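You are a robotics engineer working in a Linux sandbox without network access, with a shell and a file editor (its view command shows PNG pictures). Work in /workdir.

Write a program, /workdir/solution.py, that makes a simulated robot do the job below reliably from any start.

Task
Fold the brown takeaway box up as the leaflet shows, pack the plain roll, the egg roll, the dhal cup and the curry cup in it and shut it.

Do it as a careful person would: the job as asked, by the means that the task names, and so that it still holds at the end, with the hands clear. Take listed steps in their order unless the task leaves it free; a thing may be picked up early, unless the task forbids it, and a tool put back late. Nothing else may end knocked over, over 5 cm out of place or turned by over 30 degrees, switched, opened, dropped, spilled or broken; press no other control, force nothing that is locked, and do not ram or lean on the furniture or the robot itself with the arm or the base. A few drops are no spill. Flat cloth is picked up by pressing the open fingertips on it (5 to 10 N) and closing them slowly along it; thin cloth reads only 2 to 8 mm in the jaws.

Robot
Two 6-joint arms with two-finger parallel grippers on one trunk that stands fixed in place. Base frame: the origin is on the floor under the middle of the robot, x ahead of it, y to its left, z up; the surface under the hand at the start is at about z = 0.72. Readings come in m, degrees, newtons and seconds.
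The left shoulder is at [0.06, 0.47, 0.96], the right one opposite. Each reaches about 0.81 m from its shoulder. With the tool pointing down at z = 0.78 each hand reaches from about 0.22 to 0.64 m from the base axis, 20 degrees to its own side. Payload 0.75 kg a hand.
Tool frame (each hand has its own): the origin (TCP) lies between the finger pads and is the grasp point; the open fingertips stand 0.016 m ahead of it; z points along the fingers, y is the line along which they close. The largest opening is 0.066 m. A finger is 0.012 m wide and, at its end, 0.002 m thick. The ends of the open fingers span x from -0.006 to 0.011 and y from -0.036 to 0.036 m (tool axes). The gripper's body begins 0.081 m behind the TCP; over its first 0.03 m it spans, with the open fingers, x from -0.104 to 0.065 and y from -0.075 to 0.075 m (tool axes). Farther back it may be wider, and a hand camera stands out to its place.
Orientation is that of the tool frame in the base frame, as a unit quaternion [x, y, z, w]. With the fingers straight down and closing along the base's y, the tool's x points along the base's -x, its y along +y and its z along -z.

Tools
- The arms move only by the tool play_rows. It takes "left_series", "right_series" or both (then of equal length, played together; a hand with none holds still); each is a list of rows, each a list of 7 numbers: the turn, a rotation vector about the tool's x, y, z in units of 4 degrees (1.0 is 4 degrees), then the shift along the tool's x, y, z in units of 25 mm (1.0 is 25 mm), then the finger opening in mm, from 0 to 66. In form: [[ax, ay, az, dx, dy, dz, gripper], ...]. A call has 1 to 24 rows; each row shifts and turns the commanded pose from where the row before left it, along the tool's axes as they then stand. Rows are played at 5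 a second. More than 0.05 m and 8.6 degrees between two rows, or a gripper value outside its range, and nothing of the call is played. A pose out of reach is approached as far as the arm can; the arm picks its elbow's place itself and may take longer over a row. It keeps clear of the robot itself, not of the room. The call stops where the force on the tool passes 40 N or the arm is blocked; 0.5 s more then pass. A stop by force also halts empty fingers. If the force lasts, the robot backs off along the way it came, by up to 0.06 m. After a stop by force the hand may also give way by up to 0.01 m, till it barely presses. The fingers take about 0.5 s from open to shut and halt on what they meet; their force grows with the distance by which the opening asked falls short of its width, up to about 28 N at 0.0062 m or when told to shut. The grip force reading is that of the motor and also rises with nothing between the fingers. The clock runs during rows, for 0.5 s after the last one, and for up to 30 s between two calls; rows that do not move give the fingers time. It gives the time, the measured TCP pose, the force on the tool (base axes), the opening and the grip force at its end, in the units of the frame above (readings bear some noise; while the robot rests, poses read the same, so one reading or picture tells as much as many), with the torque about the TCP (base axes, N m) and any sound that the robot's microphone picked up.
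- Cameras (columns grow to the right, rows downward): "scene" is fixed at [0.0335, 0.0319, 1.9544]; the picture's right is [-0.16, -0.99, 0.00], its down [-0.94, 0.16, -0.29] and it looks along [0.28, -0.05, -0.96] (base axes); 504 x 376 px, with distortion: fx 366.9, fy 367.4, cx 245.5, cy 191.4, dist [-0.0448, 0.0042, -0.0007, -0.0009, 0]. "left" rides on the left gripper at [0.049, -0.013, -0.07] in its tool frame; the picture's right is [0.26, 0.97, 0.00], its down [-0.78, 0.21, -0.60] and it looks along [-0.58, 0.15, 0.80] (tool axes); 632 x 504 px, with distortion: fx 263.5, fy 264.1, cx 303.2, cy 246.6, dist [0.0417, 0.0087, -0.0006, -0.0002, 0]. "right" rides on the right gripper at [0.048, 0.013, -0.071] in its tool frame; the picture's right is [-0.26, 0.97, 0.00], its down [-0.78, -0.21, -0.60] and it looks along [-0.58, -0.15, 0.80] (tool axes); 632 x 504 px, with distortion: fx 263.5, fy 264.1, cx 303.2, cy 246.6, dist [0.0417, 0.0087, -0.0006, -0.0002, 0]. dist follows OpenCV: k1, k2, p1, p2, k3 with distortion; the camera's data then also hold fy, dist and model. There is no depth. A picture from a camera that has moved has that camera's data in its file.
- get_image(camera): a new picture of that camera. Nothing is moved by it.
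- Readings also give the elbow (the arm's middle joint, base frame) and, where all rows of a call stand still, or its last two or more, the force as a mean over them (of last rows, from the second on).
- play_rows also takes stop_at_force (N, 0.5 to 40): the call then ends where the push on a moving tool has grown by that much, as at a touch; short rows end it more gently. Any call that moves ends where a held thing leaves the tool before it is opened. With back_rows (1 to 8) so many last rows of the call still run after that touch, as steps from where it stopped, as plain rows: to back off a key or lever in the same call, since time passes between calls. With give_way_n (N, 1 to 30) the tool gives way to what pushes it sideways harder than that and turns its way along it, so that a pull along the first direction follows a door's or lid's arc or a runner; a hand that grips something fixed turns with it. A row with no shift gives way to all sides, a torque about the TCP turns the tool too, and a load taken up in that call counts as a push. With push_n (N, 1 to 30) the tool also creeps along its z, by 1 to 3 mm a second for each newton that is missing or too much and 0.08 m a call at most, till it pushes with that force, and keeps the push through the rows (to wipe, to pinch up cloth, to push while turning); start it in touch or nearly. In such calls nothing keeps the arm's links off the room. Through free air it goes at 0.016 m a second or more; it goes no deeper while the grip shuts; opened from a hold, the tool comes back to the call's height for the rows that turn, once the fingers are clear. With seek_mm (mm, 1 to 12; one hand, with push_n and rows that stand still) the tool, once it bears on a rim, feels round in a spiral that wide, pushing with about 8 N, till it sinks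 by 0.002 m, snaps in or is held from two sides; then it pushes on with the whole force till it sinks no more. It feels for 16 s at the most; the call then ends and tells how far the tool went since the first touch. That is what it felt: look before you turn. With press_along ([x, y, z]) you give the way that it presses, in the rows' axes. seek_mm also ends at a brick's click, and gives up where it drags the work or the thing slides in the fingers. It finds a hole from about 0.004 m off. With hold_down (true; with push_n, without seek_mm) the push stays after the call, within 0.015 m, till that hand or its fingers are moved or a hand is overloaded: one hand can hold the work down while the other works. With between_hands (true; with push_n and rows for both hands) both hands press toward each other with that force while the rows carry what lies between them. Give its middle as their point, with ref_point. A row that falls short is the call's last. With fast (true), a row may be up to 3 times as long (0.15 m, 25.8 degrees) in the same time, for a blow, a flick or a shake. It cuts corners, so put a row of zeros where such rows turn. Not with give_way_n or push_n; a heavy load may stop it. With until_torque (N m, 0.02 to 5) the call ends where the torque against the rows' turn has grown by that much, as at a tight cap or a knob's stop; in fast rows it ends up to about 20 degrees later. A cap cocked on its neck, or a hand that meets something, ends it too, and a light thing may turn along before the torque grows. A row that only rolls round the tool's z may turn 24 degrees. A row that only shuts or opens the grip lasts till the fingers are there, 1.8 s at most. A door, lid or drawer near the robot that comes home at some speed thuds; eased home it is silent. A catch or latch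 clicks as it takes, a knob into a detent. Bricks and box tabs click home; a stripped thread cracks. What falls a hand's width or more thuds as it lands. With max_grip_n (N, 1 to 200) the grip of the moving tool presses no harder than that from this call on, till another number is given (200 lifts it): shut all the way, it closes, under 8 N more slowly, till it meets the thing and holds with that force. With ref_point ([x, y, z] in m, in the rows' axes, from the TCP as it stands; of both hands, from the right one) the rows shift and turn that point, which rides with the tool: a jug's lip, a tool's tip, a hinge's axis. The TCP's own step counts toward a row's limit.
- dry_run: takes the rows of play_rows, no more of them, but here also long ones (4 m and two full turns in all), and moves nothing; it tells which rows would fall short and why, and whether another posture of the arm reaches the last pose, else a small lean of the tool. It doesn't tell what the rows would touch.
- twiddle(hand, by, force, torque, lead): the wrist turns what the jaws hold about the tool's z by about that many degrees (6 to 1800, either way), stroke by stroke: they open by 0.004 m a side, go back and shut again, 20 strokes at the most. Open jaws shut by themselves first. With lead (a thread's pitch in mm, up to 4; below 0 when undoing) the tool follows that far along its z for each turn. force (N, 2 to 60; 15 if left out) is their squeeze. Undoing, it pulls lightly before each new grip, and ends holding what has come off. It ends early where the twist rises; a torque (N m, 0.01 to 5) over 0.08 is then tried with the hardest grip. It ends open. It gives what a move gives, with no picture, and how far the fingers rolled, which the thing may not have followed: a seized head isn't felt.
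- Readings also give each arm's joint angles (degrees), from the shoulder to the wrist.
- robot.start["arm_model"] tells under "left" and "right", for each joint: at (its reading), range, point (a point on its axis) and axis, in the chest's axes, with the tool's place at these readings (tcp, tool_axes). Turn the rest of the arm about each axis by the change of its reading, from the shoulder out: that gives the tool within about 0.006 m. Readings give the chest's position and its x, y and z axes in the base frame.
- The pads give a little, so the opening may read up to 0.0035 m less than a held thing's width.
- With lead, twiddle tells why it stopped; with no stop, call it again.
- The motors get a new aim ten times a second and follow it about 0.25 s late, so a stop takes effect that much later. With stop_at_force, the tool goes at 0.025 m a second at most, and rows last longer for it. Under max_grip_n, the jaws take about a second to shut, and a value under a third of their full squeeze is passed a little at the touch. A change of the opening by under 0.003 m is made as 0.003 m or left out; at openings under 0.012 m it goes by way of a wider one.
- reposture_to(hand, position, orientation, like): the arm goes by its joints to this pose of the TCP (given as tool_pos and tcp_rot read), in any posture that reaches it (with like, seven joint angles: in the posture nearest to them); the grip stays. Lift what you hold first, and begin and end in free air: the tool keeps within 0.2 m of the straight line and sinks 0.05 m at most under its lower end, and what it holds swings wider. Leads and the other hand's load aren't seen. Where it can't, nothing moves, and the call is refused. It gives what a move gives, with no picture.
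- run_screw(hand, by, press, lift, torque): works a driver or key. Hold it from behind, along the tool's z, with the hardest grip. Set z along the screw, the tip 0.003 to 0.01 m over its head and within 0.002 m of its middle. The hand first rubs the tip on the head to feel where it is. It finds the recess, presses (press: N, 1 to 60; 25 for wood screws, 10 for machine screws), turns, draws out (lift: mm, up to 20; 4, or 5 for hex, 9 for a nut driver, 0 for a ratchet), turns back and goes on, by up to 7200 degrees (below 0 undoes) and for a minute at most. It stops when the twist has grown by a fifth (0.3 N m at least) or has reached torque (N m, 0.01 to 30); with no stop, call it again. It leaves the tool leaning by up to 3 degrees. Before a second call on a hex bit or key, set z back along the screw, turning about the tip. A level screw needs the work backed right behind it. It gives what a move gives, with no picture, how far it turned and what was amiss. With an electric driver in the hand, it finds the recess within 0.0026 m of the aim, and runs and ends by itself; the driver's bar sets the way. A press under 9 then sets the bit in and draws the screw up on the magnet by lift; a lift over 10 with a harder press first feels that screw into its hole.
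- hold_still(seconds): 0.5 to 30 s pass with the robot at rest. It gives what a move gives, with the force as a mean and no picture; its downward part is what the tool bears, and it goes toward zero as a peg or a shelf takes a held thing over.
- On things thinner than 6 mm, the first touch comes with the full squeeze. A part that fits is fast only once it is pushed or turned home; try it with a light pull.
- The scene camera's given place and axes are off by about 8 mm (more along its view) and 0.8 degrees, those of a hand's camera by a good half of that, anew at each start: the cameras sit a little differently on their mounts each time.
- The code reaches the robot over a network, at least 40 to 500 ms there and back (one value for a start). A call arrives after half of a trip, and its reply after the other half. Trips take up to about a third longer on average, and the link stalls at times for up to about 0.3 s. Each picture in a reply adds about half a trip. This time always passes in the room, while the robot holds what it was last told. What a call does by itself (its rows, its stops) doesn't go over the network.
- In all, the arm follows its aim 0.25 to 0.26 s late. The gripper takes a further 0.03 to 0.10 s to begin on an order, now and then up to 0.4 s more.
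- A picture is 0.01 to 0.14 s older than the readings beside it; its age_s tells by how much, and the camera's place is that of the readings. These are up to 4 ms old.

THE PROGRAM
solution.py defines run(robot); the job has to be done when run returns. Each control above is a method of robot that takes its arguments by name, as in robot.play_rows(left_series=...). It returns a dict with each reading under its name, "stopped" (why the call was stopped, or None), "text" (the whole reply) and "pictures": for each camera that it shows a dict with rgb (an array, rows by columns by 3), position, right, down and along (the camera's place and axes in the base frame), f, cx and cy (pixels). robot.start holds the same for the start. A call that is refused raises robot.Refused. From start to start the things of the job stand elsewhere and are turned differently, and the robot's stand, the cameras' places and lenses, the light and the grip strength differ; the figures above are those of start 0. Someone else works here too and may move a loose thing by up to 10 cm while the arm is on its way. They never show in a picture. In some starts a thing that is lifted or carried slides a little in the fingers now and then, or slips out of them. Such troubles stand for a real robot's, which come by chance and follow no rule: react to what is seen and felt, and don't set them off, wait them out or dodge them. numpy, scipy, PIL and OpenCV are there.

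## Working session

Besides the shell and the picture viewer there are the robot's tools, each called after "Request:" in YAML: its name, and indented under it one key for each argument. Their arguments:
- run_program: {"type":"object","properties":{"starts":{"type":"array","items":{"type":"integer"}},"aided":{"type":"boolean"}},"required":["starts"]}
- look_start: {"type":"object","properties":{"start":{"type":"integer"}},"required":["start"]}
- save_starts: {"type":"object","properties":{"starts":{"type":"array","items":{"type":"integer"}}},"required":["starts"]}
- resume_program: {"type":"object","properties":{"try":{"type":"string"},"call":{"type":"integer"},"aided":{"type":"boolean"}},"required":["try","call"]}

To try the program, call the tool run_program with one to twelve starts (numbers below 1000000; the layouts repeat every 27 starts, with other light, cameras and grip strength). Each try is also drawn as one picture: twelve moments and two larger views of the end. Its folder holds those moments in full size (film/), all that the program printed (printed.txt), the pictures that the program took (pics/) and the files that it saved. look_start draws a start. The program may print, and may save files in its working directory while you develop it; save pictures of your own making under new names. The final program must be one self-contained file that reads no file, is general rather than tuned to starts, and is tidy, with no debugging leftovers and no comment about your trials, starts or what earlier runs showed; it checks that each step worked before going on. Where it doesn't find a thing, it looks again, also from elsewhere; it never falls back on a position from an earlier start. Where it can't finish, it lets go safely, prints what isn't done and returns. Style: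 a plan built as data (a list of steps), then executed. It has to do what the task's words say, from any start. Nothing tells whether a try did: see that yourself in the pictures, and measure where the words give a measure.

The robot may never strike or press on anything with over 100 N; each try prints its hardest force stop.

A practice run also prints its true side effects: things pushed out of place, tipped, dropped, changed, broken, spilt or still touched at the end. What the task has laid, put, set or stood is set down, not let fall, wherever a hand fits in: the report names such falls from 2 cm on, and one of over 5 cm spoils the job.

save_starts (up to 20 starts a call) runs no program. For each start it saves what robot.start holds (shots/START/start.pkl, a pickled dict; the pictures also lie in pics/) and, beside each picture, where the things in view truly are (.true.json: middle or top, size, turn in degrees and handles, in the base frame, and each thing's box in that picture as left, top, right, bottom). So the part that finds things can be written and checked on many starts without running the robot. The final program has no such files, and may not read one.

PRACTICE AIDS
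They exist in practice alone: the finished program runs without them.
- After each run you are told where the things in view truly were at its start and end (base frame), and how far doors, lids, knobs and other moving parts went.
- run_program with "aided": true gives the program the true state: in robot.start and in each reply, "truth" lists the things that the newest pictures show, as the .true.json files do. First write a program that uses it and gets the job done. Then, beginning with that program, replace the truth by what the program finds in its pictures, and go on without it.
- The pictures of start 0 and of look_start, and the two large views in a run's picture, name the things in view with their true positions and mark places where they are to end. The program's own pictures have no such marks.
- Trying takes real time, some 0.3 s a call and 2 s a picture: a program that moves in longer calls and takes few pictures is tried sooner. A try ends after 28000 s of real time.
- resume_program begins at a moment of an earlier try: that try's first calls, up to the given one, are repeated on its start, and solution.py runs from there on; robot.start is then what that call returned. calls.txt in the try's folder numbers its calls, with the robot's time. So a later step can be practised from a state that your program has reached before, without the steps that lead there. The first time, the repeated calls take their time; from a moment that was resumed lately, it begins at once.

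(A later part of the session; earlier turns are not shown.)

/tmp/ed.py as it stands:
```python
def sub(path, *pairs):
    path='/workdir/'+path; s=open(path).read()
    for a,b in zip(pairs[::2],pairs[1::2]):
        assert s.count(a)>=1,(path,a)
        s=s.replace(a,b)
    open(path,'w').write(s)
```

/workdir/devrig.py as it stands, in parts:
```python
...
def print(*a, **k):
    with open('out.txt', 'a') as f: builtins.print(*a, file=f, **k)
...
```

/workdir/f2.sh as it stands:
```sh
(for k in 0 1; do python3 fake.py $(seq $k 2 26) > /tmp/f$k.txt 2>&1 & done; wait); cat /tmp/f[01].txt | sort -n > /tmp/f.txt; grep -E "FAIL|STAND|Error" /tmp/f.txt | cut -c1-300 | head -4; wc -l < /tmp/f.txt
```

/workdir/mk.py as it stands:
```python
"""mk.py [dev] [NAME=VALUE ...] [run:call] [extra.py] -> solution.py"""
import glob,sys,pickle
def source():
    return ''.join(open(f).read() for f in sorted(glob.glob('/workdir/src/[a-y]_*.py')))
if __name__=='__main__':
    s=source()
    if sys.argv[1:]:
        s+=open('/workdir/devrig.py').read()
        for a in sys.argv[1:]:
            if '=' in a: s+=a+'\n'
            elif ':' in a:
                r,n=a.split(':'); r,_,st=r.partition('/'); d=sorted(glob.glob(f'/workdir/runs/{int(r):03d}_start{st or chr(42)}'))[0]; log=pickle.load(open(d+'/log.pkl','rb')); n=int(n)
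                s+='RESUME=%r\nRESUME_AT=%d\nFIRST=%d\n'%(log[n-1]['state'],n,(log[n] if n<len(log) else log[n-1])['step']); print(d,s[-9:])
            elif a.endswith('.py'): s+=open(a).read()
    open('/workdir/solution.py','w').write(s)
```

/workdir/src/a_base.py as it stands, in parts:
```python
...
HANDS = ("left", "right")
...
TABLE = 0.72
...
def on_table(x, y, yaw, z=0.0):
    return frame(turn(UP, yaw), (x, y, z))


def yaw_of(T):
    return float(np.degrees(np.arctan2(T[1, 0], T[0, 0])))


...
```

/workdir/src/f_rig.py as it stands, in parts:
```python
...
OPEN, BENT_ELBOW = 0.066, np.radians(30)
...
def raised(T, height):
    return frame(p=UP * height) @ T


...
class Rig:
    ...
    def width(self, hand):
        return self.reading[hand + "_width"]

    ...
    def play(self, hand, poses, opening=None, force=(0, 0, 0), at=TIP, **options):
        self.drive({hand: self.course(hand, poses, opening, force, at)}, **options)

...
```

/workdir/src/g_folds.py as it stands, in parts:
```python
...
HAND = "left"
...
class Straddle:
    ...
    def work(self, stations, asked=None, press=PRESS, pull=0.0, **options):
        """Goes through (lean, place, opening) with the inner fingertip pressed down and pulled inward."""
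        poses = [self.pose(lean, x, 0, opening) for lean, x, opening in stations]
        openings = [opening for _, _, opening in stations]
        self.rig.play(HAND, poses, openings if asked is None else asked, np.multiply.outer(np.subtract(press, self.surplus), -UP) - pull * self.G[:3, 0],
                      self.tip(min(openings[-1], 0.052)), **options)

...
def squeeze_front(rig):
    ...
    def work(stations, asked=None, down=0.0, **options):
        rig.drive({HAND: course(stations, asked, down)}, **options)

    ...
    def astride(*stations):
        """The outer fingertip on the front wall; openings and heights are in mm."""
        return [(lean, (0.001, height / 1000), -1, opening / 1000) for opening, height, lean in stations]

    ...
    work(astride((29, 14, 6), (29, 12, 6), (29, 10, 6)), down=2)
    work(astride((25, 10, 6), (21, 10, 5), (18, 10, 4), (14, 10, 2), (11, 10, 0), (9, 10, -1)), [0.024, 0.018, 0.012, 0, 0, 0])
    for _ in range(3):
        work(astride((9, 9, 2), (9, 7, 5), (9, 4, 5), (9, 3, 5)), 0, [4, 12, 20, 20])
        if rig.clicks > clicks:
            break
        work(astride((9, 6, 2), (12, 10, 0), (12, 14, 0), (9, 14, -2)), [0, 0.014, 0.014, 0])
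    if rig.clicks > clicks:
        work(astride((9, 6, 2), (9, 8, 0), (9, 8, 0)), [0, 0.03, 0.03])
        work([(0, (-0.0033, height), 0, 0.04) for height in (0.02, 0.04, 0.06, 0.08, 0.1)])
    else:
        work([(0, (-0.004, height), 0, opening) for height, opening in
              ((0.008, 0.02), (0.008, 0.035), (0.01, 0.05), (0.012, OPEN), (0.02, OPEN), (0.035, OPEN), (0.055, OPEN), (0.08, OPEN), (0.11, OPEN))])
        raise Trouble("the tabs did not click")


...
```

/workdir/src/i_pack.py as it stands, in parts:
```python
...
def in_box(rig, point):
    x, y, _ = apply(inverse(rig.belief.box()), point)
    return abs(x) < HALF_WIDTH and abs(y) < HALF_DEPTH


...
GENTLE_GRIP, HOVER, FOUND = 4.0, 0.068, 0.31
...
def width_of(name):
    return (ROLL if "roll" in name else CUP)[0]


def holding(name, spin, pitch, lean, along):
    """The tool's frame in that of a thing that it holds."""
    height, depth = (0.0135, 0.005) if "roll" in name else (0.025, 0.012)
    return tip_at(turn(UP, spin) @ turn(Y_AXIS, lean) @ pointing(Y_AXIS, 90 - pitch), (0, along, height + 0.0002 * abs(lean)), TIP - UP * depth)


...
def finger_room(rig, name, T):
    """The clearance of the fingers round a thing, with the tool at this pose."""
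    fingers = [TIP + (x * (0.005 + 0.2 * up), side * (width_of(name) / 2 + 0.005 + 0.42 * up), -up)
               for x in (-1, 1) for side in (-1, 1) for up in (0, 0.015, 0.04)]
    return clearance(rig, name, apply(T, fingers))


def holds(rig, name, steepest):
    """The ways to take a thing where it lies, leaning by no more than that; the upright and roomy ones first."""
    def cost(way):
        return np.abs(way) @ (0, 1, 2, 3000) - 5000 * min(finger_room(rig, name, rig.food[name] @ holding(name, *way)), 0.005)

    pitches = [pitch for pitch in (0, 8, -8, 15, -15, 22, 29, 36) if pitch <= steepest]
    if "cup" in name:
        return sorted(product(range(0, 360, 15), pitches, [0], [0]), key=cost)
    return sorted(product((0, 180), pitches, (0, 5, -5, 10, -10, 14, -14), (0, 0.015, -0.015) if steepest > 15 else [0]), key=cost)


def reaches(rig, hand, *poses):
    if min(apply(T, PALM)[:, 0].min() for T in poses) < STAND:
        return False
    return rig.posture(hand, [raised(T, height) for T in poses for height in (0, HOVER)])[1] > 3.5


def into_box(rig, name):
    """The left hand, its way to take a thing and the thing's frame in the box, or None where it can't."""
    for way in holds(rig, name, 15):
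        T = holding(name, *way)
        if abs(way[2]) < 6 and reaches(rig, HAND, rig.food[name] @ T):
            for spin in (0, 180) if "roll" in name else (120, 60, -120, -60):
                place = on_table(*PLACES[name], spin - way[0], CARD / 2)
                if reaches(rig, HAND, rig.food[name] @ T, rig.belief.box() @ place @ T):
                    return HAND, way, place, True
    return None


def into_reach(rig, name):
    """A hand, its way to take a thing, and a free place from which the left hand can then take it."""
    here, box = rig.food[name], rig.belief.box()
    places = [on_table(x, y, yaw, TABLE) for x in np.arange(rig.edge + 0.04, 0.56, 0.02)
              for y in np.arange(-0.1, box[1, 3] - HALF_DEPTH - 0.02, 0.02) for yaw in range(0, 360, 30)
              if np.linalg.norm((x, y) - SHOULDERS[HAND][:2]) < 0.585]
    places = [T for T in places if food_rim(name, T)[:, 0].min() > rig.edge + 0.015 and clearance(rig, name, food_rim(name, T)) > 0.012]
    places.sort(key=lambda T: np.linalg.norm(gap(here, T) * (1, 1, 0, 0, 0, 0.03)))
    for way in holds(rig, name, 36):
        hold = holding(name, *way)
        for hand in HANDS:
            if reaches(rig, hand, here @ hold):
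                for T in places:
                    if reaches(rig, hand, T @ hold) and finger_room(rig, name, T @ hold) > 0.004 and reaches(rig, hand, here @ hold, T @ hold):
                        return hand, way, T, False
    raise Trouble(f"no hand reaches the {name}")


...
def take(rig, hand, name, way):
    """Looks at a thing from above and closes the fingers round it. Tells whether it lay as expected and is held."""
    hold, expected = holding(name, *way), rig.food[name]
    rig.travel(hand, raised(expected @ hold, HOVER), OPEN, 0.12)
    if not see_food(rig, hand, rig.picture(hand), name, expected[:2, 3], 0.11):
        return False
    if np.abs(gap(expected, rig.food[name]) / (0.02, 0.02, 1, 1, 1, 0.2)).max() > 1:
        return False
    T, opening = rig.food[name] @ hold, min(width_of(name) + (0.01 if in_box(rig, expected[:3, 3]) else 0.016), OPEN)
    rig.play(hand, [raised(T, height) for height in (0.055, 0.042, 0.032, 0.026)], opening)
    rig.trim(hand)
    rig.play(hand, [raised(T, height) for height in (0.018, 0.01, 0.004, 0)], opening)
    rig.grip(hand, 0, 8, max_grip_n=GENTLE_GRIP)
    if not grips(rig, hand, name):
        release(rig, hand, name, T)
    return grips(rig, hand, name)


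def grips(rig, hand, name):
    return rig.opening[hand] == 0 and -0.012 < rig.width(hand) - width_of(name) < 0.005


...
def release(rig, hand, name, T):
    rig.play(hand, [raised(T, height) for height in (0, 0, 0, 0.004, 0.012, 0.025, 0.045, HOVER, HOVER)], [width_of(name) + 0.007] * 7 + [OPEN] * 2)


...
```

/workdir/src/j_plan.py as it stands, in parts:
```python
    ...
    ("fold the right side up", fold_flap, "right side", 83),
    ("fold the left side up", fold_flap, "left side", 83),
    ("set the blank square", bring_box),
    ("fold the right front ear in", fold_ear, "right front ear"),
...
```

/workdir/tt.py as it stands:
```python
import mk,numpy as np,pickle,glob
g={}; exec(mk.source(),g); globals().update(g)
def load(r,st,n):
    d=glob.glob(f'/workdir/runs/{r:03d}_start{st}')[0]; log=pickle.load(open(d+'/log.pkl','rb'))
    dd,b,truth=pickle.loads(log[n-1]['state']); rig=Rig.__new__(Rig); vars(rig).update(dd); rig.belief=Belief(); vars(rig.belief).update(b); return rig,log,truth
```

```bash
cd /workdir && cat > a_.py <<'E'
import pickle,glob,numpy as np
for f in sorted(glob.glob('runs/07[5-9]*/log.pkl')):
    log=pickle.load(open(f,'rb')); last={}
    for n,e in enumerate(log):
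        if 'state' not in e: continue
        d,_,tr=pickle.loads(e['state'])
        for k,t in tr.items():
            if not(k.endswith(' roll') or k.endswith(' cup')): continue
            c=np.r_[np.array(t['centre'])*1000,t['yaw'],t['tilt']].round().astype(int)
            tools=[np.linalg.norm(np.array(d['reading'][h+'_tool_pos'])*1000-c[:3]) for h in('left','right')]
            if k in last and np.abs(c-last[k])[:2].max()>15 and min(tools)>45 and e['step']<28: print(f[5:16],n+1,e['step'],e['tag'],k,last[k],c,int(min(tools)))
            last[k]=c
E
python3 a_.py | head -50
```

```text
076_start13 274 13 sweep_front<roll_over dhal cup [407  43 734  21   0] [415 -25 734  21   0] 73
077_start0/ 498 22 take<carry plain roll [619  75 733   6   0] [574 -13 733   4   0] 114
077_start13 139 6 draw_ear<fold_ear dhal cup [407  43 734  21   0] [413  27 734   9   0] 187
077_start7/ 613 26 bring_box plain roll [464 200 737  -2   0] [464 163 736  -1   0] 110
077_start7/ 613 26 bring_box egg roll [362 204 737 178   0] [361 165 736 179   0] 104
077_start7/ 613 26 bring_box dhal cup [414 166 737 -82   0] [413 129 737 -81   0] 61
077_start7/ 613 26 bring_box curry cup [ 412  231  737 -124    0] [ 411  193  737 -123    0] 121
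078_start41 656 25 take<carry egg roll [435 -65 733  97   0] [ 502 -136  733   84    0] 107
078_start46 89 2 bring_box plain roll [420  48 733 -93   0] [416  31 733 -88   0] 238
079_start32 576 26 take<carry dhal cup [ 470   50  734 -167    0] [ 539   59  734 -168    0] 79
079_start40 346 14 sweep_front<roll_over dhal cup [407  43 734  21   0] [457   1 734  19   0] 91
```

```bash
cd /workdir && python3 sm.py 79/37 c366-381 | cut -c1-170; echo; python3 sm.py 79/40 c66-74 | cut -c1-170; echo; python3 sm.py 79/44 c371-378 | cut -c1-170; echo;  python3 sm.py 79/50 c87-96 | cut -c1-170
```

```text
#366 squeeze_front<roll_over l 31,-60,65 e1,0,-1 F-2,-2,7 w29.2/0 r -70,-55,87 e-4,2,-2 F5,7,-4 w0.0/26 | IW=19
#367 squeeze_front<roll_over r -70,-163,257 e-2,1,1 F5,7,0 w0.0/26 | WT=77
#368 work<squeeze_front l 29,-68,41 e-1,5,-9 F-4,7,4 w50.2/1 | box=407,212,1 FW=87 IW=15 LS=89 RFE=89 RS=89 WT=91
#369 work<squeeze_front l 27,-62,29 e-3,2,-7 F-2,1,6 w47.5/0 | box=407,210,1 FW=90 IW=22 RFE=92 WT=98
#370 work<squeeze_front l 29,-62,20 e-1,1,-3 F4,-5,2 w36.5/1 | IW=41
#371 work<squeeze_front l 29,-65,14 e-1,2,-1 F5,-5,1 w30.8/1 | IW=55 RFE=90
#372 work<squeeze_front l 32,-68,11 e2,0,2 F-6,6,9 w28.4/2 | IW=60
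#373 work<squeeze_front l 31,-78,11 e1,0,1 F-5,5,3 w8.5/21 | box=407,208,723,2,1 IW=109 WT=72
#374 work<squeeze_front l 32,-79,9 e2,-1,7 F-1,-1,31 w9.0/23 | box=408,206,1 IW=100 WT=80 >> heard: click, click
#375 work<squeeze_front l 30,-76,2 e0,0,0 F3,-1,1 w30.1/0 | >> row 3 : the force on the tool passed its limit at 40 N (the readings are from after the 
fold the wall top and the inner wall over: a move was stopped: row 3 : the force on the tool passed its limit at 40 N (the readings are from after the stop)
#376 let_go<recover l 29,-78,2 e0,-1,0 F3,-4,-1 w41.9/0 | box=408,209,1
#377 let_go<recover l 27,-70,61 e-3,3,-1 F0,0,-3 w41.9/0 |
#378 let_go<recover r -70,-166,257 e-1,-2,1 F-1,-1,-1 w12.1/0 |
#379 travel<park l -74,374,253 e0,0,-1 F5,1,0 w66.1/0 |
#380 travel<park r -58,-747,255 e0,6,-2 F6,-1,1 w66.1/0 |
#381 travel<park r -96,-779,256 e0,2,-1 F5,-1,0 w66.1/0 |

#66 touch_down<land l -89,-5,12 e0,0,0 F-5,1,3 w65.9/0 |
#67 touch_down<land l -89,-4,2 e0,1,-1 F-2,-1,12 w65.9/0 |
#68 work<draw l -72,-2,12 e0,0,0 F-5,1,4 w24.8/1 | box=487,263,-6 LS=134 >> row 16 : the held thing left the tool
#69 work<draw l -70,-2,10 e-5,3,-1 F-8,-2,32 w23.8/0 | LBE=-5 LFE=-5 LS=138
#70 draw | LBE=-10 LFE=-10
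#71 work<draw l -72,-2,13 e0,0,0 F-7,1,5 w30.2/1 | box=489,263,-6 LBE=-1 LFE=-1 LS=126 >> row 2 : the force on the tool passed its limit at 46 N (the readings are from af
#72 escape l -76,-4,7 e0,0,-1 F6,-1,-5 w36.4/0 | box=498,262,-5 LS=90
#73 escape l -94,-5,10 e0,0,-1 F6,-1,-4 w65.9/0 | box=502,262,-4 LS=81
#74 escape l -95,-4,73 e0,0,0 F6,-1,-2 w65.9/0 |

#371 touch_down<land l 115,229,12 e0,0,0 F-5,2,2 w59.8/0 |
#372 touch_down<land l 115,230,2 e0,0,-1 F-4,3,17 w60.1/0 |
#373 work<stroke l 109,231,2 e-2,0,-1 F7,2,16 w50.8/8 |
#374 work<stroke l 108,231,2 e-3,1,-1 F13,3,23 w50.8/8 |
#375 work<stroke l 95,230,8 e-14,0,-4 F4,1,31 w32.5/0 | box=421,199,7
#376 work<stroke l 110,226,4 e0,0,0 F1,1,-1 w50.8/0 | box=437,201,6 >> row 5 : the force on the tool passed its limit at 41 N (the readings are from after the 
#377 escape l 107,231,10 e-3,1,0 F6,-1,-4 w57.3/0 |
#378 escape l 113,230,11 e-3,0,-1 F-7,2,2 w66.0/0 |

#87 LOOK l m0.86 at 391,239,2 err -5,2,0.9 RS=0(0)
#88 touch_down<land l 122,3,12 e0,0,0 F0,0,2 w65.8/0 |
#89 touch_down<land l 123,5,1 e0,0,-1 F-5,2,17 w65.4/0 |
#90 work<stroke l 119,5,1 e-1,0,0 F8,-3,15 w48.8/6 | box=390,237,1
#91 work<stroke l 117,6,1 e0,1,-1 F11,-3,24 w48.0/9 | box=388,236,1
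#92 work<stroke l 97,5,24 e0,0,0 F-2,2,0 w50.3/0 | box=380,233,3 RS=21 >> row 15 : the force on the tool passed its limit at 40 N (the readings are from after the
#93 escape l 103,7,8 e-2,2,-2 F-5,3,2 w56.3/0 | box=378,233,3
#94 escape l 111,6,9 e-3,1,-3 F-5,4,2 w66.0/0 |
#95 escape l 111,7,68 e-3,2,-5 F0,1,-3 w66.0/0 |
#96 LOOK l m1.00 at 372,236,3 err -6,3,1.3 RS=21(21)
```

```bash
cd /workdir && cat > a_.py <<'E'
import pickle,glob,numpy as np
for f in sorted(glob.glob('runs/07[89]*/log.pkl')):
    log=pickle.load(open(f,'rb')); ys={}; tub=None
    for n,e in enumerate(log):
        if 'state' not in e: continue
        d,_,tr=pickle.loads(e['state'])
        b=tr['brown takeaway box']; tub=tub or tr.get('blue tub lid',{}).get('centre')
        if b['tilt']<5: ys[e['step']]=max(ys.get(e['step'],0),b['centre'][1])
    k=max([k for k in ys if k<22],key=ys.get)
    print(f[5:16],'y0 %.3f'%ys[0],'tub',tub and tub[1],'max %.3f at %d'%(ys[k],k),'gap %.0f'%(1000*(tub[1]-.076-ys[k]-.332)) if tub else '')
E
python3 a_.py; python3 sm.py 79/40 c336-350 | cut -c1-150;  python3 sm.py 79/44 s6-11 | grep -oE "^#[0-9]+ [a-z_]+|box=[0-9,-]+|^== [0-9]+" | grep -B1 -E "box=|==" | grep -v "^--" | tr '\n' ' ' | cut -c1-1500
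```

```text
078_start28 y0 0.238 tub 0.66 max 0.238 at 0 gap 14
078_start30 y0 0.299 tub 0.76 max 0.307 at 1 gap 45
078_start31 y0 0.208 tub 0.66 max 0.251 at 7 gap 1
078_start33 y0 0.202 tub 0.66 max 0.260 at 7 gap -8
078_start35 y0 0.219 tub 0.71 max 0.249 at 7 gap 53
078_start36 y0 0.223 tub 0.71 max 0.280 at 7 gap 22
078_start38 y0 0.264 tub 0.71 max 0.269 at 2 gap 33
078_start39 y0 0.166 tub 0.66 max 0.254 at 7 gap -2
078_start41 y0 0.246 tub 0.71 max 0.261 at 8 gap 41
078_start43 y0 0.192 tub 0.66 max 0.259 at 7 gap -7
078_start46 y0 0.344 tub 0.76 max 0.347 at 1 gap 5
078_start48 y0 0.282 tub 0.76 max 0.298 at 7 gap 54
079_start27 y0 0.312 tub 0.76 max 0.312 at 0 gap 40
079_start29 y0 0.295 tub 0.71 max 0.295 at 0 gap 7
079_start32 y0 0.331 tub 0.76 max 0.354 at 7 gap -2
079_start34 y0 0.204 tub 0.66 max 0.240 at 7 gap 12
079_start37 y0 0.179 tub 0.66 max 0.254 at 7 gap -2
079_start40 y0 0.261 tub 0.71 max 0.290 at 8 gap 12
079_start42 y0 0.240 tub 0.71 max 0.259 at 19 gap 43
079_start44 y0 0.207 tub 0.66 max 0.270 at 7 gap -18
079_start45 y0 0.272 tub 0.71 max 0.296 at 8 gap 6
079_start47 y0 0.225 tub 0.71 max 0.251 at 7 gap 51
079_start49 y0 0.180 tub 0.66 max 0.255 at 7 gap -3
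079_start50 y0 0.261 tub 0.71 max 0.263 at 1 gap 39
#336 travel<sweep_front l -105,10,81 e1,0,1 F2,-1,3 w45.4/0 |
#337 LOOK l m0.93 at 458,213,1 err 2,5,0.6
#338 travel<sweep_front r -74,-227,138 e-1,0,-1 F-2,-3,1 w65.9/0 |
#339 LOOK r m0.89 at 458,213,0 err 2,5,0.4 FW=37(38)
#340 sweep_front<roll_over r -74,-200,113 e1,0,1 F1,2,2 w0.0/25 |
#341 LOOK r m0.90 at 458,212,0 err 2,4,0.4
#342 touch_down<land l -112,9,14 e0,0,0 F-4,2,4 w40.3/0 |
#343 touch_down<land l -109,11,4 e2,1,0 F-1,-2,14 w40.3/0 | box=457,208,0
#344 work<pinch_upright l -97,12,4 e-2,1,1 F-6,2,21 w2.2/20 | box=455,208,0 LS=92
#345 sweep_front<roll_over r -74,-196,73 e1,-1,0 F-3,-4,3 w0.0/26 |
#346 sweep_front<roll_over r -66,-170,42 e0,0,0 F-4,-5,3 w0.0/25 | DC=457,1,734,19
#347 sweep_front<roll_over r -65,-150,36 e3,-2,-1 F-4,-7,3 w0.0/25 | FW=48
#348 sweep<sweep_front r -70,-116,69 e-2,5,5 F-5,-10,2 w0.0/25 | FW=68 IW=3 WT=4
#349 sweep<sweep_front r -68,-81,78 e0,2,2 F-6,-14,4 w0.0/25 | FW=90 IW=6 RFE=91 WT=9
#350 sweep<sweep_front r -71,-74,82 e-3,7,6 F-6,-16,3 w0.0/25 | IW=11 WT=15
== 6 #134 draw_ear box=423,248,-1 #144 draw_ear box=427,249,-4 #146 draw_ear box=428,251,-4 #155 draw_ear box=434,255,-9 #157 draw_ear box=436,258,-9 #159 draw_ear == 7 #166 draw_ear box=433,258,-9 #168 draw_ear box=435,259,-10 #177 draw_ear box=431,263,-7 #179 draw_ear box=430,265,-7 #188 draw_ear box=427,266,-4 #190 draw_ear box=425,269,-4 #192 draw_ear == 8 #201 draw_ear box=424,267,-4 #210 draw_ear box=425,269,-4 #212 draw_ear box=429,263,-4 #224 draw_ear box=433,261,-4 #226 draw_ear == 9 #234 draw_ear box=430,261,-5 #236 draw_ear box=433,253,-5 #245 draw_ear box=428,249,-8 #247 draw_ear box=428,245,-8 #256 draw_ear box=422,241,-12 #258 draw_ear box=422,239,-11 #260 draw_ear == 10 #264 travel == 11 #269 bring_box box=421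,239,723,-11,1 #270 bring_box box=408,242,723,0,1 
```

```bash
cd /workdir && cat > a_.py <<'E'
from ed import sub
sub('src/i_pack.py',
'''def holds(rig, name, steepest):
    """The ways to take a thing where it lies, leaning by no more than that; the upright and roomy ones first."""
    def cost(way):
        return np.abs(way) @ (0, 1, 2, 3000) - 5000 * min(finger_room(rig, name, rig.food[name] @ holding(name, *way)), 0.005)

    pitches = [pitch for pitch in (0, 8, -8, 15, -15, 22, 29, 36) if pitch <= steepest]
    if "cup" in name:
        return sorted(product(range(0, 360, 15), pitches, [0], [0]), key=cost)
    return sorted(product((0, 180), pitches, (0, 5, -5, 10, -10, 14, -14), (0, 0.015, -0.015) if steepest > 15 else [0]), key=cost)
''','''def skew(name, way):
    """By how many degrees the fingers close askew on a roll."""
    return abs((way[0] + 90) % 180 - 90) * ("roll" in name)


def holds(rig, name, neat):
    """The ways to take a thing where it lies, or only those neat enough for the box; the upright and roomy ones first."""
    def cost(way):
        room = finger_room(rig, name, rig.food[name] @ holding(name, *way))
        return np.abs(way) @ (0, 1, 2, 3000) + 2 * skew(name, way) + 40 * (way[1] > 36) - 5000 * min(room, 0.005)

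    pitches = (0, 8, -8, 15, -15) + (() if neat else (22, 29, 36, 42))
    if "cup" in name:
        return sorted(product(range(0, 360, 15), pitches, [0], [0]), key=cost)
    if neat:
        return sorted(product((0, 180), pitches, (0, 5, -5), [0]), key=cost)
    spins = [spin + askew for spin in (0, 180) for askew in (0, 12, -12, 24, -24)]
    return sorted(product(spins, pitches, (0, 5, -5, 10, -10, 14, -14), (0, 0.015, -0.015)), key=cost)
''',
'''    for way in holds(rig, name, 15):
        T = holding(name, *way)
        if abs(way[2]) < 6 and reaches(rig, HAND, rig.food[name] @ T):''','''    for way in holds(rig, name, neat=True):
        T = holding(name, *way)
        if reaches(rig, HAND, rig.food[name] @ T):''',
'''holds(rig, name, 36):''','''holds(rig, name, neat=False):''',
'''    T, opening = rig.food[name] @ hold, min(width_of(name) + (0.01 if in_box(rig, expected[:3, 3]) else 0.016), OPEN)
''','''    spare = (0.01 if in_box(rig, expected[:3, 3]) else 0.016) + 0.0005 * skew(name, way)
    T, opening = rig.food[name] @ hold, min(width_of(name) + spare, OPEN)
''',
'''-0.012 < rig.width(hand) - width_of(name) < 0.005''','''abs(rig.width(hand) - width_of(name)) < 0.012''',
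'''    rig.play(hand, [raised(T, height) for height in (0, 0, 0, 0.004, 0.012, 0.025, 0.045, HOVER, HOVER)], [width_of(name) + 0.007] * 7 + [OPEN] * 2)''',
'''    opening = min(max(width_of(name), rig.width(hand) + 0.002) + 0.007, OPEN)
    rig.play(hand, [raised(T, height) for height in (0, 0, 0, 0.004, 0.012, 0.025, 0.045, HOVER, HOVER)], [opening] * 7 + [OPEN] * 2)''')
sub('src/g_folds.py',
'''        work(astride((9, 6, 2), (9, 8, 0), (9, 8, 0)), [0, 0.03, 0.03])''',
'''        work(astride((9, 6, 2), (9, 8, 0), *[(9, 10, 0)] * 4), [0] * 4 + [0.03] * 2)''')
sub('src/j_plan.py',
'''    ("fold the left side up", fold_flap, "left side", 83),
    ("set the blank square", bring_box),''','''    ("fold the left side up", fold_flap, "left side", 83),
    ("set the blank square", bring_box, 0.415, 0.23),''')
E
python3 a_.py && bash f2.sh && grep -oE "[pedc]:[lr]-?[0-9]+,-?[0-9]+c-?[0-9]+" /tmp/f.txt | sort | uniq -c | sort -rn | awk '{printf "%s ",$2}' | cut -c1-900; cat > a_.py <<'E'
from tt import *
import time
rig,log,tr=load(79,27,530)
print({k:(v[:2,3].round(3),round(yaw_of(v))) for k,v in rig.food.items()})
t=time.time(); h,way,T,_=into_reach(rig,'plain roll'); print(h,way,T[:2,3],yaw_of(T),time.time()-t)
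rig.food={'plain roll':rig.food['plain roll']}
for name in ('plain roll','dhal cup'):
  print(name)
  for y in np.arange(-.2,.16,.05):
    row=''
    for x in np.arange(.56,.69,.02):
        ok=0
        for yaw in ((0,45,90,135) if 'roll' in name else (0,)):
            rig.food={name:on_table(x,y,yaw,TABLE)}
            W=[w for w in product([s+a for s in(0,180) for a in(0,24,-24)],(22,42),(0,14,-14),(.015,-.015))] if 'roll' in name else product(range(0,360,15),(22,42),[0],[0])
            ok+=any(reaches(rig,h,rig.food[name]@holding(name,*w)) for w in W for h in HANDS)
        row+=' %d'%ok
    print('%.2f'%y,row)
E
python3 a_.py
```

```text
27
c:l0,0c50 c:r0,0c50 d:l0,0c50 p:l0,0c50 e:r0,0c50 e:l0,0c50 p:l0,0c45 e:r8,0c50 e:l0,0c20 d:l0,0c25 p:l0,0c25 e:r22,0c50 e:r15,0c50 e:l0,0c11 d:r0,0c50 d:l8,0c50 c:l8,0c50 c:l-8,0c50 c:l-15,0c50 p:r8,0c30 p:r36,10c47 p:r36,10c30 p:r36,0c49 p:r36,-14c50 p:r22,0c8 p:r22,0c50 p:r22,0c21 p:r22,0c13 p:r15,10c50 p:r15,0c19 p:r0,14c17 p:r0,0c50 p:r0,0c20 p:l36,10c50 p:l36,0c40 p:l36,-14c36 p:l36,-10c50 p:l29,0c17 p:l29,0c11 p:l22,-10c40 p:l15,0c16 p:l15,-5c31 p:l15,-5c27 p:l0,0c44 p:l0,0c34 p:l0,0c33 p:l0,0c3 p:l0,0c28 p:l0,0c22 p:l0,0c20 p:l-15,0c29 e:r8,0c22 e:r8,0c18 e:r36,5c50 e:r36,10c50 e:r29,0c50 e:r0,0c35 e:r0,0c20 e:r-15,0c50 e:l36,0c50 e:l29,-10c50 e:l22,0c50 e:l0,0c9 e:l0,0c8 e:l0,0c5 e:l0,0c49 e:l0,0c47 e:l0,0c42 e:l0,0c40 e:l0,0c39 e:l0,0c37 e:l0,0c34 e:l0,0c30 e:l0,0c28 e:l0,0c24 e:l0,0c16 e:l0,0c15 e:l0,0c13 d:r0,0c49 d:l8,0c42 d:l8,0c37 d:l8,0c33 d:l8,0c31 d:l8,0c28 d:l15,0c27 d
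{'plain roll': (array([0.625, 0.075]), 6), 'egg roll': (array([ 0.474, -0.034]), 103), 'dhal cup': (array([0.458, 0.046]), 0), 'curry cup': (array([0.318, 0.034]), 0)}
left (192, 36, 14, 0) [0.5425 0.14  ] -30.00000000000003 0.9475975036621094
plain roll
-0.20  4 4 4 4 4 4 4
-0.15  4 4 4 4 4 4 3
-0.10  4 4 4 3 3 3 1
-0.05  4 3 3 3 2 0 0
-0.00  4 4 4 0 0 0 0
0.05  4 3 3 3 2 0 0
0.10  4 4 4 4 3 3 2
0.15  4 4 4 4 4 4 3
dhal cup
-0.20  1 1 1 1 1 1 1
-0.15  1 1 1 1 1 1 1
-0.10  1 1 1 1 1 0 0
-0.05  1 1 1 1 0 0 0
-0.00  1 1 0 0 0 0 0
0.05  1 1 1 1 0 0 0
0.10  1 1 1 1 1 1 0
0.15  1 1 1 1 1 1 1
```

```bash
cd /workdir && grep -E "left the t" runs/07[6-9]_*/out.txt | sed -E 's/^runs\/([0-9]+_start[0-9]+)[^#]*#[0-9]+ ([a-z_<]+).*/\2/' | sort | uniq -c | sort -rn; grep -hE ">>" runs/07[6-9]_*/out.txt | sed -E 's/.*>> //; s/[0-9]+/N/g' | cut -c1-70 | sort | uniq -c | sort -rn | head; for d in runs/079_*; do echo -n "$(basename $d): "; awk '/^== 24/{f=1} /^== 28/{f=0} f&&/take<carry/&&/w.*\/[3-9]/{n++} END{printf "%d  ", n}' $d/out.txt; done; echo; cat > a_.py <<'E'
import pickle,glob,numpy as np
for f in sorted(glob.glob('runs/07[6-9]*/log.pkl')):
    log=pickle.load(open(f,'rb'))
    es=[e for e in log if 'state' in e and e['step']==28]
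    if not es or '077' in f: continue
    tr=pickle.loads(es[0]['state'])[2]; b=tr['brown takeaway box']; a=np.radians(b['yaw']); R=np.array([[np.cos(a),np.sin(a)],[-np.sin(a),np.cos(a)]])
    print(f[5:16],*['%s %d,%d,%d/%d'%(k[0],*(R@(np.array(tr[k]['centre'][:2])-b['centre'][:2])*1000),tr[k]['centre'][2]*1000-720,tr[k]['tilt']) for k in('plain roll','egg roll','dhal cup','curry cup')])
E
python3 a_.py
```

```text
     68 work<draw
     35 work<squeeze_front
      2 carry<pack
      1 runs/076_start17/out.txt:pack the plain roll: a move was stopped: stopped in row 1 (right hand): the held thing left the tool; the commanded pose is now the measured one
      1 put_down<pack
    103 stopped in row N (left hand): the held thing left the tool; the comman
     34 heard: click, click
     24 stopped in row N (left hand): the force on the tool passed its limit a
      7 left hand out of reach, approached as far as the arm can: row N (row N
      3 stopped in row N (right hand): the held thing left the tool; the comma
      1 right hand out of reach, approached as far as the arm can: row N (row 
079_start27: 0  079_start29: 3  079_start32: 4  079_start34: 5  079_start37: 6  079_start40: 7  079_start42: 6  079_start44: 6  079_start45: 6  079_start47: 6  079_start49: 7  079_start50: 7  
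078_start33 p 52,1,16/0 e -50,3,16/0 d 0,-26,17/0 c 0,33,17/0
078_start35 p 52,8,16/0 e -51,3,16/0 d 2,-24,17/0 c 2,35,17/0
078_start36 p 50,5,16/0 e -52,2,16/0 d 0,-26,17/0 c 0,34,17/0
078_start38 p 49,8,16/0 e -52,4,16/0 d 2,-29,17/0 c 3,32,17/0
078_start39 p 50,4,16/0 e -53,0,16/0 d -2,-27,17/0 c -5,35,17/0
078_start41 p 53,5,16/0 e -54,1,16/0 d 2,-25,17/0 c 0,38,17/0
078_start43 p 51,-1,16/0 e -50,2,16/0 d -1,-23,17/0 c -4,37,17/0
078_start48 p 50,4,16/0 e -52,6,16/0 d 0,-25,17/0 c -1,37,17/0
079_start29 p 51,6,16/0 e -50,4,16/0 d -1,-25,17/0 c 0,36,17/0
079_start32 p 50,9,16/0 e -49,0,16/0 d 1,-21,17/0 c -1,38,17/0
079_start34 p 54,5,16/0 e -52,4,16/0 d 4,-25,17/0 c 3,34,17/0
079_start37 p 49,4,16/0 e -51,2,16/0 d 1,-28,17/0 c -1,31,17/0
079_start40 p 50,5,16/0 e -51,5,16/0 d 0,-25,17/0 c 0,35,17/0
079_start42 p 52,3,16/0 e -52,3,16/0 d -4,-29,17/0 c -1,36,17/0
079_start44 p 52,3,16/0 e -51,3,16/0 d -2,-24,17/0 c 1,34,17/0
079_start45 p 51,3,16/0 e -51,2,16/0 d 5,-23,17/0 c -1,35,17/0
079_start47 p 53,7,16/0 e -51,8,16/0 d 4,-24,17/0 c 4,33,17/0
079_start49 p 51,4,16/0 e -52,10,16/0 d 1,-22,17/0 c -2,37,17/0
079_start50 p 49,7,16/0 e -53,10,16/0 d 1,-24,17/0 c 2,32,17/0
```

```bash
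cd /workdir && grep -nE "left the t" runs/07[5-9]_*/out.txt | grep -E "carry|put_down|pack" | cut -c1-220; grep -n -B7 -A12 -E "^#[0-9]+ (carry|put_down)<pack.*left the t" runs/076_start17/out.txt | cut -c1-170 | head -60
```

```text
runs/076_start17/out.txt:511:#485 put_down<pack r -4,-198,33 e0,0,0 F-4,-7,1 w9.7/0 | >> stopped in row 1 (right hand): the held thing left the tool; the commanded pose is now the measured one
runs/076_start17/out.txt:512:pack the plain roll: a move was stopped: stopped in row 1 (right hand): the held thing left the tool; the commanded pose is now the measured one
runs/077_start10/out.txt:538:#508 carry<pack r 174,-311,49 e0,0,0 F3,2,0 w0.0/17 | >> stopped in row 4 (right hand): the held thing left the tool; the commanded pose is now the measured one
runs/078_start38/out.txt:823:#758 carry<pack r 144,-258,75 e0,0,0 F-1,-5,1 w18.0/0 | PR=551,-6,733,-92 >> stopped in row 6 (right hand): the held thing left the tool; the commanded pose is now the measured one
504-#478 FOOD plain roll m0.13 at 490,-47,91 err 1,-3,-1
505-#479 pick_up<pack r 78,-264,35 e2,0,1 F1,1,2 w58.0/0 |
506-#480 pick_up<pack r 72,-262,8 e-1,2,0 F-8,-10,2 w58.0/0 |
507-#481 pick_up<pack r 71,-261,6 e-2,3,-1 F-6,-7,1 w36.1/5 | PR=488,-40,734,-88
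508-#482 pick_up<pack r 69,-262,72 e-5,1,-4 F2,3,-4 w38.4/2 | PR=486,-41,798,-88,1
509-#483 travel<pack r -5,-194,71 e-1,1,-1 F8,11,-4 w38.4/3 | PR=411,28,797,-59
510-#484 put_down<pack r 5,-199,46 e1,-1,1 F1,3,3 w38.0/0 | PR=421,22,733,-60
511:#485 put_down<pack r -4,-198,33 e0,0,0 F-4,-7,1 w9.7/0 | >> stopped in row 1 (right hand): the held thing left the tool; the commanded pose is now the measured one
512-pack the plain roll: a move was stopped: stopped in row 1 (right hand): the held thing left the tool; the commanded pose is now the measured one
513-#486 let_go<recover l -93,362,257 e-2,-2,-1 F1,1,1 w65.5/0 |
514-#487 let_go<recover r -4,-198,31 e0,-1,-1 F2,2,-2 w12.0/0 |
515-#488 let_go<recover r -14,-202,91 e-3,0,-1 F8,12,-1 w12.0/0 |
516-#489 travel<park r 88,-579,238 e-2,-3,-1 F8,2,1 w66.0/0 |
517-#490 travel<park r -92,-796,254 e-1,1,-1 F4,-1,1 w66.0/0 |
518-#491 LOOK s m0.98 at 418,214,0 err 6,-7,-0.7 RLW=99(94)
519-#492 FOOD plain roll m0.13 at 425,17,120 err 4,-5,0
520-#492 FOOD egg roll m0.21 at 555,-160,87 err 2,-6,-2
521-#492 FOOD dhal cup m0.14 at 332,-106,0 err 2,-4,-0
522-#492 FOOD curry cup m0.25 at 424,-114,0 err 2,-5,-0
523-== 21 pack the plain roll (after #492, 1668s)
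```

```bash
cd /workdir && python3 mk.py && wc solution.py && awk '{n[int(length($0)/10)*10]++} END{for(k in n) if(k>=110) print k,n[k]}' solution.py | sort -n | tr '\n' ';'; echo; python3 - <<'E'
import ast,re
s=open('/workdir/solution.py').read(); t=ast.parse(s)
names=set()
for n in ast.walk(t):
    if isinstance(n,(ast.FunctionDef,ast.ClassDef)): names.add(n.name)
    if isinstance(n,ast.Name) and isinstance(n.ctx,ast.Store): names.add(n.id)
    if isinstance(n,ast.Attribute) and isinstance(n.ctx,ast.Store): names.add(n.attr)
print([n for n in names if len(re.findall(r'\b'+n+r'\b',s))<2])
for f in ast.walk(t):
    if isinstance(f,ast.FunctionDef):
        st={n.id for n in ast.walk(f) if isinstance(n,ast.Name) and isinstance(n.ctx,ast.Store)}|{a.arg for a in f.args.args}
        ld={n.id for n in ast.walk(f) if isinstance(n,ast.Name) and isinstance(n.ctx,ast.Load)}
        if st-ld-{'_','self'}: print(f.name,st-ld-{'_'})
E
for f in src/*.py; do awk -v f=$f 'length($0)>130{print f":"FNR": "$0}' $f; done; python3 -m black --version; python3 -m ruff --version
```

```text
  2114  13502 105931 solution.py
20 255;30 197;40 170;50 162;60 149;70 158;80 116;90 123;110 66;120 54;130 25;140 18;150 2;160 2;170 1;180 1;
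['run']
src/d_track.py:83:                     rows += [[index, *(a + (b - a) * share), *way, way[1], -way[0], 0.0] for share in (np.arange(count) + 0.5) / count]
src/d_track.py:149:         inner, outer = [sample(picture.warmth, line + (self.across * (self.rim + side)[:, None])[:, None]) for side in (-1.5, 1.5)]
src/e_find.py:17:     """Points of a thing on ground of that colour, the colours that may show at them, and how much they count. A roll lies along y."""
src/e_find.py:74:         return np.where(self.picture.hidden > 0, 0.5, np.minimum(np.min([far(colour) for colour in colours], axis=0), 1)).astype(np.float32)
src/e_find.py:96:             return [np.where(self.picture.inside(pixels), sample(image, pixels[None])[0], 0.5).mean() for pixels, image in zip(groups, maps)]
src/e_find.py:108:     """Whether a thing that lay there would have letters on its label, and the label be brighter than the ground if it is white."""
src/e_world.py:42:         doubts = np.r_[shift, shift, 0, 0, 0, np.radians(degrees), np.where(np.abs(self.x[FOLDS]) > 0.15, 0.035, 0.005) * ~self.held]
src/e_world.py:120:         return Outline(self.picture, self.view(x), panel_frames(self.belief.angles(x)), among & ~(EDGE_TUCKED & self.belief.held.any()))
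src/e_world.py:127:         found, _ = TopView(self.picture, eye, box[:2, 3], reach, 0.005, margin=0.35).find(marks, yaw_of(box) + np.arange(-spread, spread, 5), CARD / 2)
src/f_rig.py:117:                         rows[hand].append([*map(float, np.r_[np.degrees(six[3:]) / 4, six[:3] / 0.025, np.clip(course[k][3], 0, OPEN) * 1000])])
src/f_rig.py:151:         """Presses harder, by trimming and moving again, till the fingertips are that little short of their aim. Tells whether they are."""
src/f_rig.py:225:             return tip_at(pointing(unit(way), elevation), target, self.belief.mounts[hand][:3, 3] + distance * unit([-0.36, 0, 0.93]))
src/f_rig.py:241:         """Fits the box to a picture and tells whether it fits; `moved` gives the angles at which creases that were just worked should rest."""
src/f_rig.py:243:             self.belief.expect(name, angle, max(self.belief.doubt(name), 20 if abs(angle - self.belief.angles()[name]) > 6 else 7))
src/g_folds.py:73:         self.surplus = touch_down(rig, lambda height: self.pose(lean, x, height, opening), opening, self.tip(0.052)) + 3 * self.stops
src/g_folds.py:80:         self.rig.play(HAND, poses, openings if asked is None else asked, np.multiply.outer(np.subtract(press, self.surplus), -UP) - pull * self.G[:3, 0],
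src/g_folds.py:112:     hand.work([(t, x, held) for t in leans], span - 0.013, np.interp(leans, [18, 40], [28 + extra, 22]), 7 + extra / 4, max_grip_n=13 + extra / 4)
src/g_folds.py:190:         if place[0] < rig.edge + 0.012 or np.linalg.norm((place - SHOULDERS[HAND])[:2]) < 0.255:  # over the table's edge, or cramped
src/g_folds.py:242:         reach = origin + np.interp(share, [-1, 0, 1], [0.012 if start < 25 else 0.022, min(0.028, 0.7 * far), far]) * way + 0.002 * outer - pin
src/g_folds.py:267:     rig.play(HAND, path + path[-1:], np.r_[max(openings[1], 0.055), openings[1:-1], 0, 0], (surplus - 19) * UP, finger(-side, 0.025), max_grip_n=12)
src/g_folds.py:342:     pitch = rig.choose(HAND, (15, 20, 10, 25, 5, 30, 0), lambda lean: [grasp(0.075, lean)] + [tipped(a, lean) for a in np.linspace(0, degrees, 8)])
src/g_folds.py:369:     return np.array([lengths @ np.cos(turns) + outward * np.sin(turns[-1]), lengths @ np.sin(turns) - outward * np.cos(turns[-1])])
src/g_folds.py:375:     hand.work([(5, -0.003, opening) for opening in (0.03, 0.02, 0.012, 0.006, 0.004, 0.004, 0.004, 0.004)], [0.03, 0.02, 0.012, 0, 0, 0, 0, 0],
src/g_folds.py:460:         return rig.course(HAND, [pose(*station) for station in stations], [station[3] for station in stations] if asked is None else asked,
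src/g_folds.py:481:                "right": rig.course("right", [raised(rig.aimed("right"), height) for height in (0, 0.001, 0.002, 0.005, 0.012, 0.025)],
src/g_folds.py:503:               ((0.008, 0.02), (0.008, 0.035), (0.01, 0.05), (0.012, OPEN), (0.02, OPEN), (0.035, OPEN), (0.055, OPEN), (0.08, OPEN), (0.11, OPEN))])
src/h_lid.py:16:     rig.play(HAND, line(rig.aimed(HAND), grasp(side, 0.05), 0.01) + [grasp(side, height) for height in (0.035, 0.02, 0.01)], 0.035)
src/h_lid.py:43:     return WALL * heading(wall) + LID * heading(wall + lid) + along * heading(wall + lid + flap) + CARD / 2 * heading(wall + lid + flap - 90)
src/h_lid.py:47:     """The left hand leads the lid over by its far corner and holds it by the hinge; the right braces the box and tucks the flap in."""
src/h_lid.py:56:         return tip_at(pointing(turn(UP, aslant if slant is None else slant) @ G[:3, 0], elevation), apply(G, (point[0], 0, point[1])))
src/h_lid.py:81:     aslant = rig.choose("right", (0, -15, 15, -30, 30), lambda slant: [right(brace + (-0.03, 0.08), 45, slant), right(brace, 45, slant), right(on_flap(90, 75, 105, 0.026), 30, slant)])
src/h_lid.py:82:     chosen = rig.choose(HAND, (1, -1), lambda side: [fork(*p, side)[0] for p in raising] + [astride(lid, side)[0] for lid in range(44, 95, 10)])
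src/h_lid.py:93:     go([left(lean, far, -1, 0.04) for lean in np.linspace(-20, -54, 6)] + [left(-54, far, -1, opening) for opening in (0.03, 0.02, 0.01, 0, 0)], bearing(44, 0.13))
src/h_lid.py:97:     go([left(-25, near, 1, opening) for opening in np.linspace(0.01, OPEN, 6)] + [left(lean, near, 1, OPEN) for lean in np.linspace(-30, -54, 5)], bearing(44, 0.048))
src/h_lid.py:133:     rig.drive({"right": rig.course("right", [right(last + (-off, off / 2), 32) for off in (0.002, 0.005, 0.009, 0.015, 0.03)], 0, plane(np.outer([5, 3, 1, 0, 0], heading(-10)))),
src/h_lid.py:144:     pixels = picture.project(apply(inverse(rig.eye("right", picture)) @ rig.belief.box(), np.dstack([top, np.full(top.shape[:2], WALL)])))
src/h_lid.py:166:     rig.view("right", rig.belief.box()[:3, 3], [(turn(UP, slant) @ Y_AXIS, elevation, 0.25) for elevation in (70, 60, 50) for slant in (-30, 0)])
src/i_pack.py:19:     """Where both arms reach the box well: square, safely on the table, at that x and y or, if that is more, `front` from the food."""
src/i_pack.py:35:         middle = (np.interp(height, [0, 0.012], [0.02, 0.04]) / np.tan(np.radians(flap_angle(rig, name))) - 0.0033 * locked(rig), 0, 0.032 + height)
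src/i_pack.py:39:     hold = rig.choose(HAND, options, lambda hold: [grasp(box, *hold, height) for box in (rig.belief.box(), target) for height in (0.05, 0)])
src/i_pack.py:50:     rig.play(HAND, [grasp(target, *hold, height) for height in (0, 0, 0, 0.012, 0.03, 0.055)], [0.012, 0.025, 0.03, 0.036, 0.045, OPEN])
src/i_pack.py:73:     return tip_at(turn(UP, spin) @ turn(Y_AXIS, lean) @ pointing(Y_AXIS, 90 - pitch), (0, along, height + 0.0002 * abs(lean)), TIP - UP * depth)
src/i_pack.py:139:     places = [T for T in places if food_rim(name, T)[:, 0].min() > rig.edge + 0.015 and clearance(rig, name, food_rim(name, T)) > 0.012]
src/i_pack.py:146:                     if reaches(rig, hand, T @ hold) and finger_room(rig, name, T @ hold) > 0.004 and reaches(rig, hand, here @ hold, T @ hold):
src/i_pack.py:165:     for hand, place, distance in (("right", (0.45, -0.06), 0.34), (HAND, (0.45, 0.04), 0.3), (HAND, (0.32, 0.08), 0.26), (HAND, middle, 0.25),
src/i_pack.py:210:     rig.play(hand, [raised(T, height) for height in (0, 0, 0, 0.004, 0.012, 0.025, 0.045, HOVER, HOVER)], [opening] * 7 + [OPEN] * 2)
python3.13: No module named black
python3.13: No module named ruff
```

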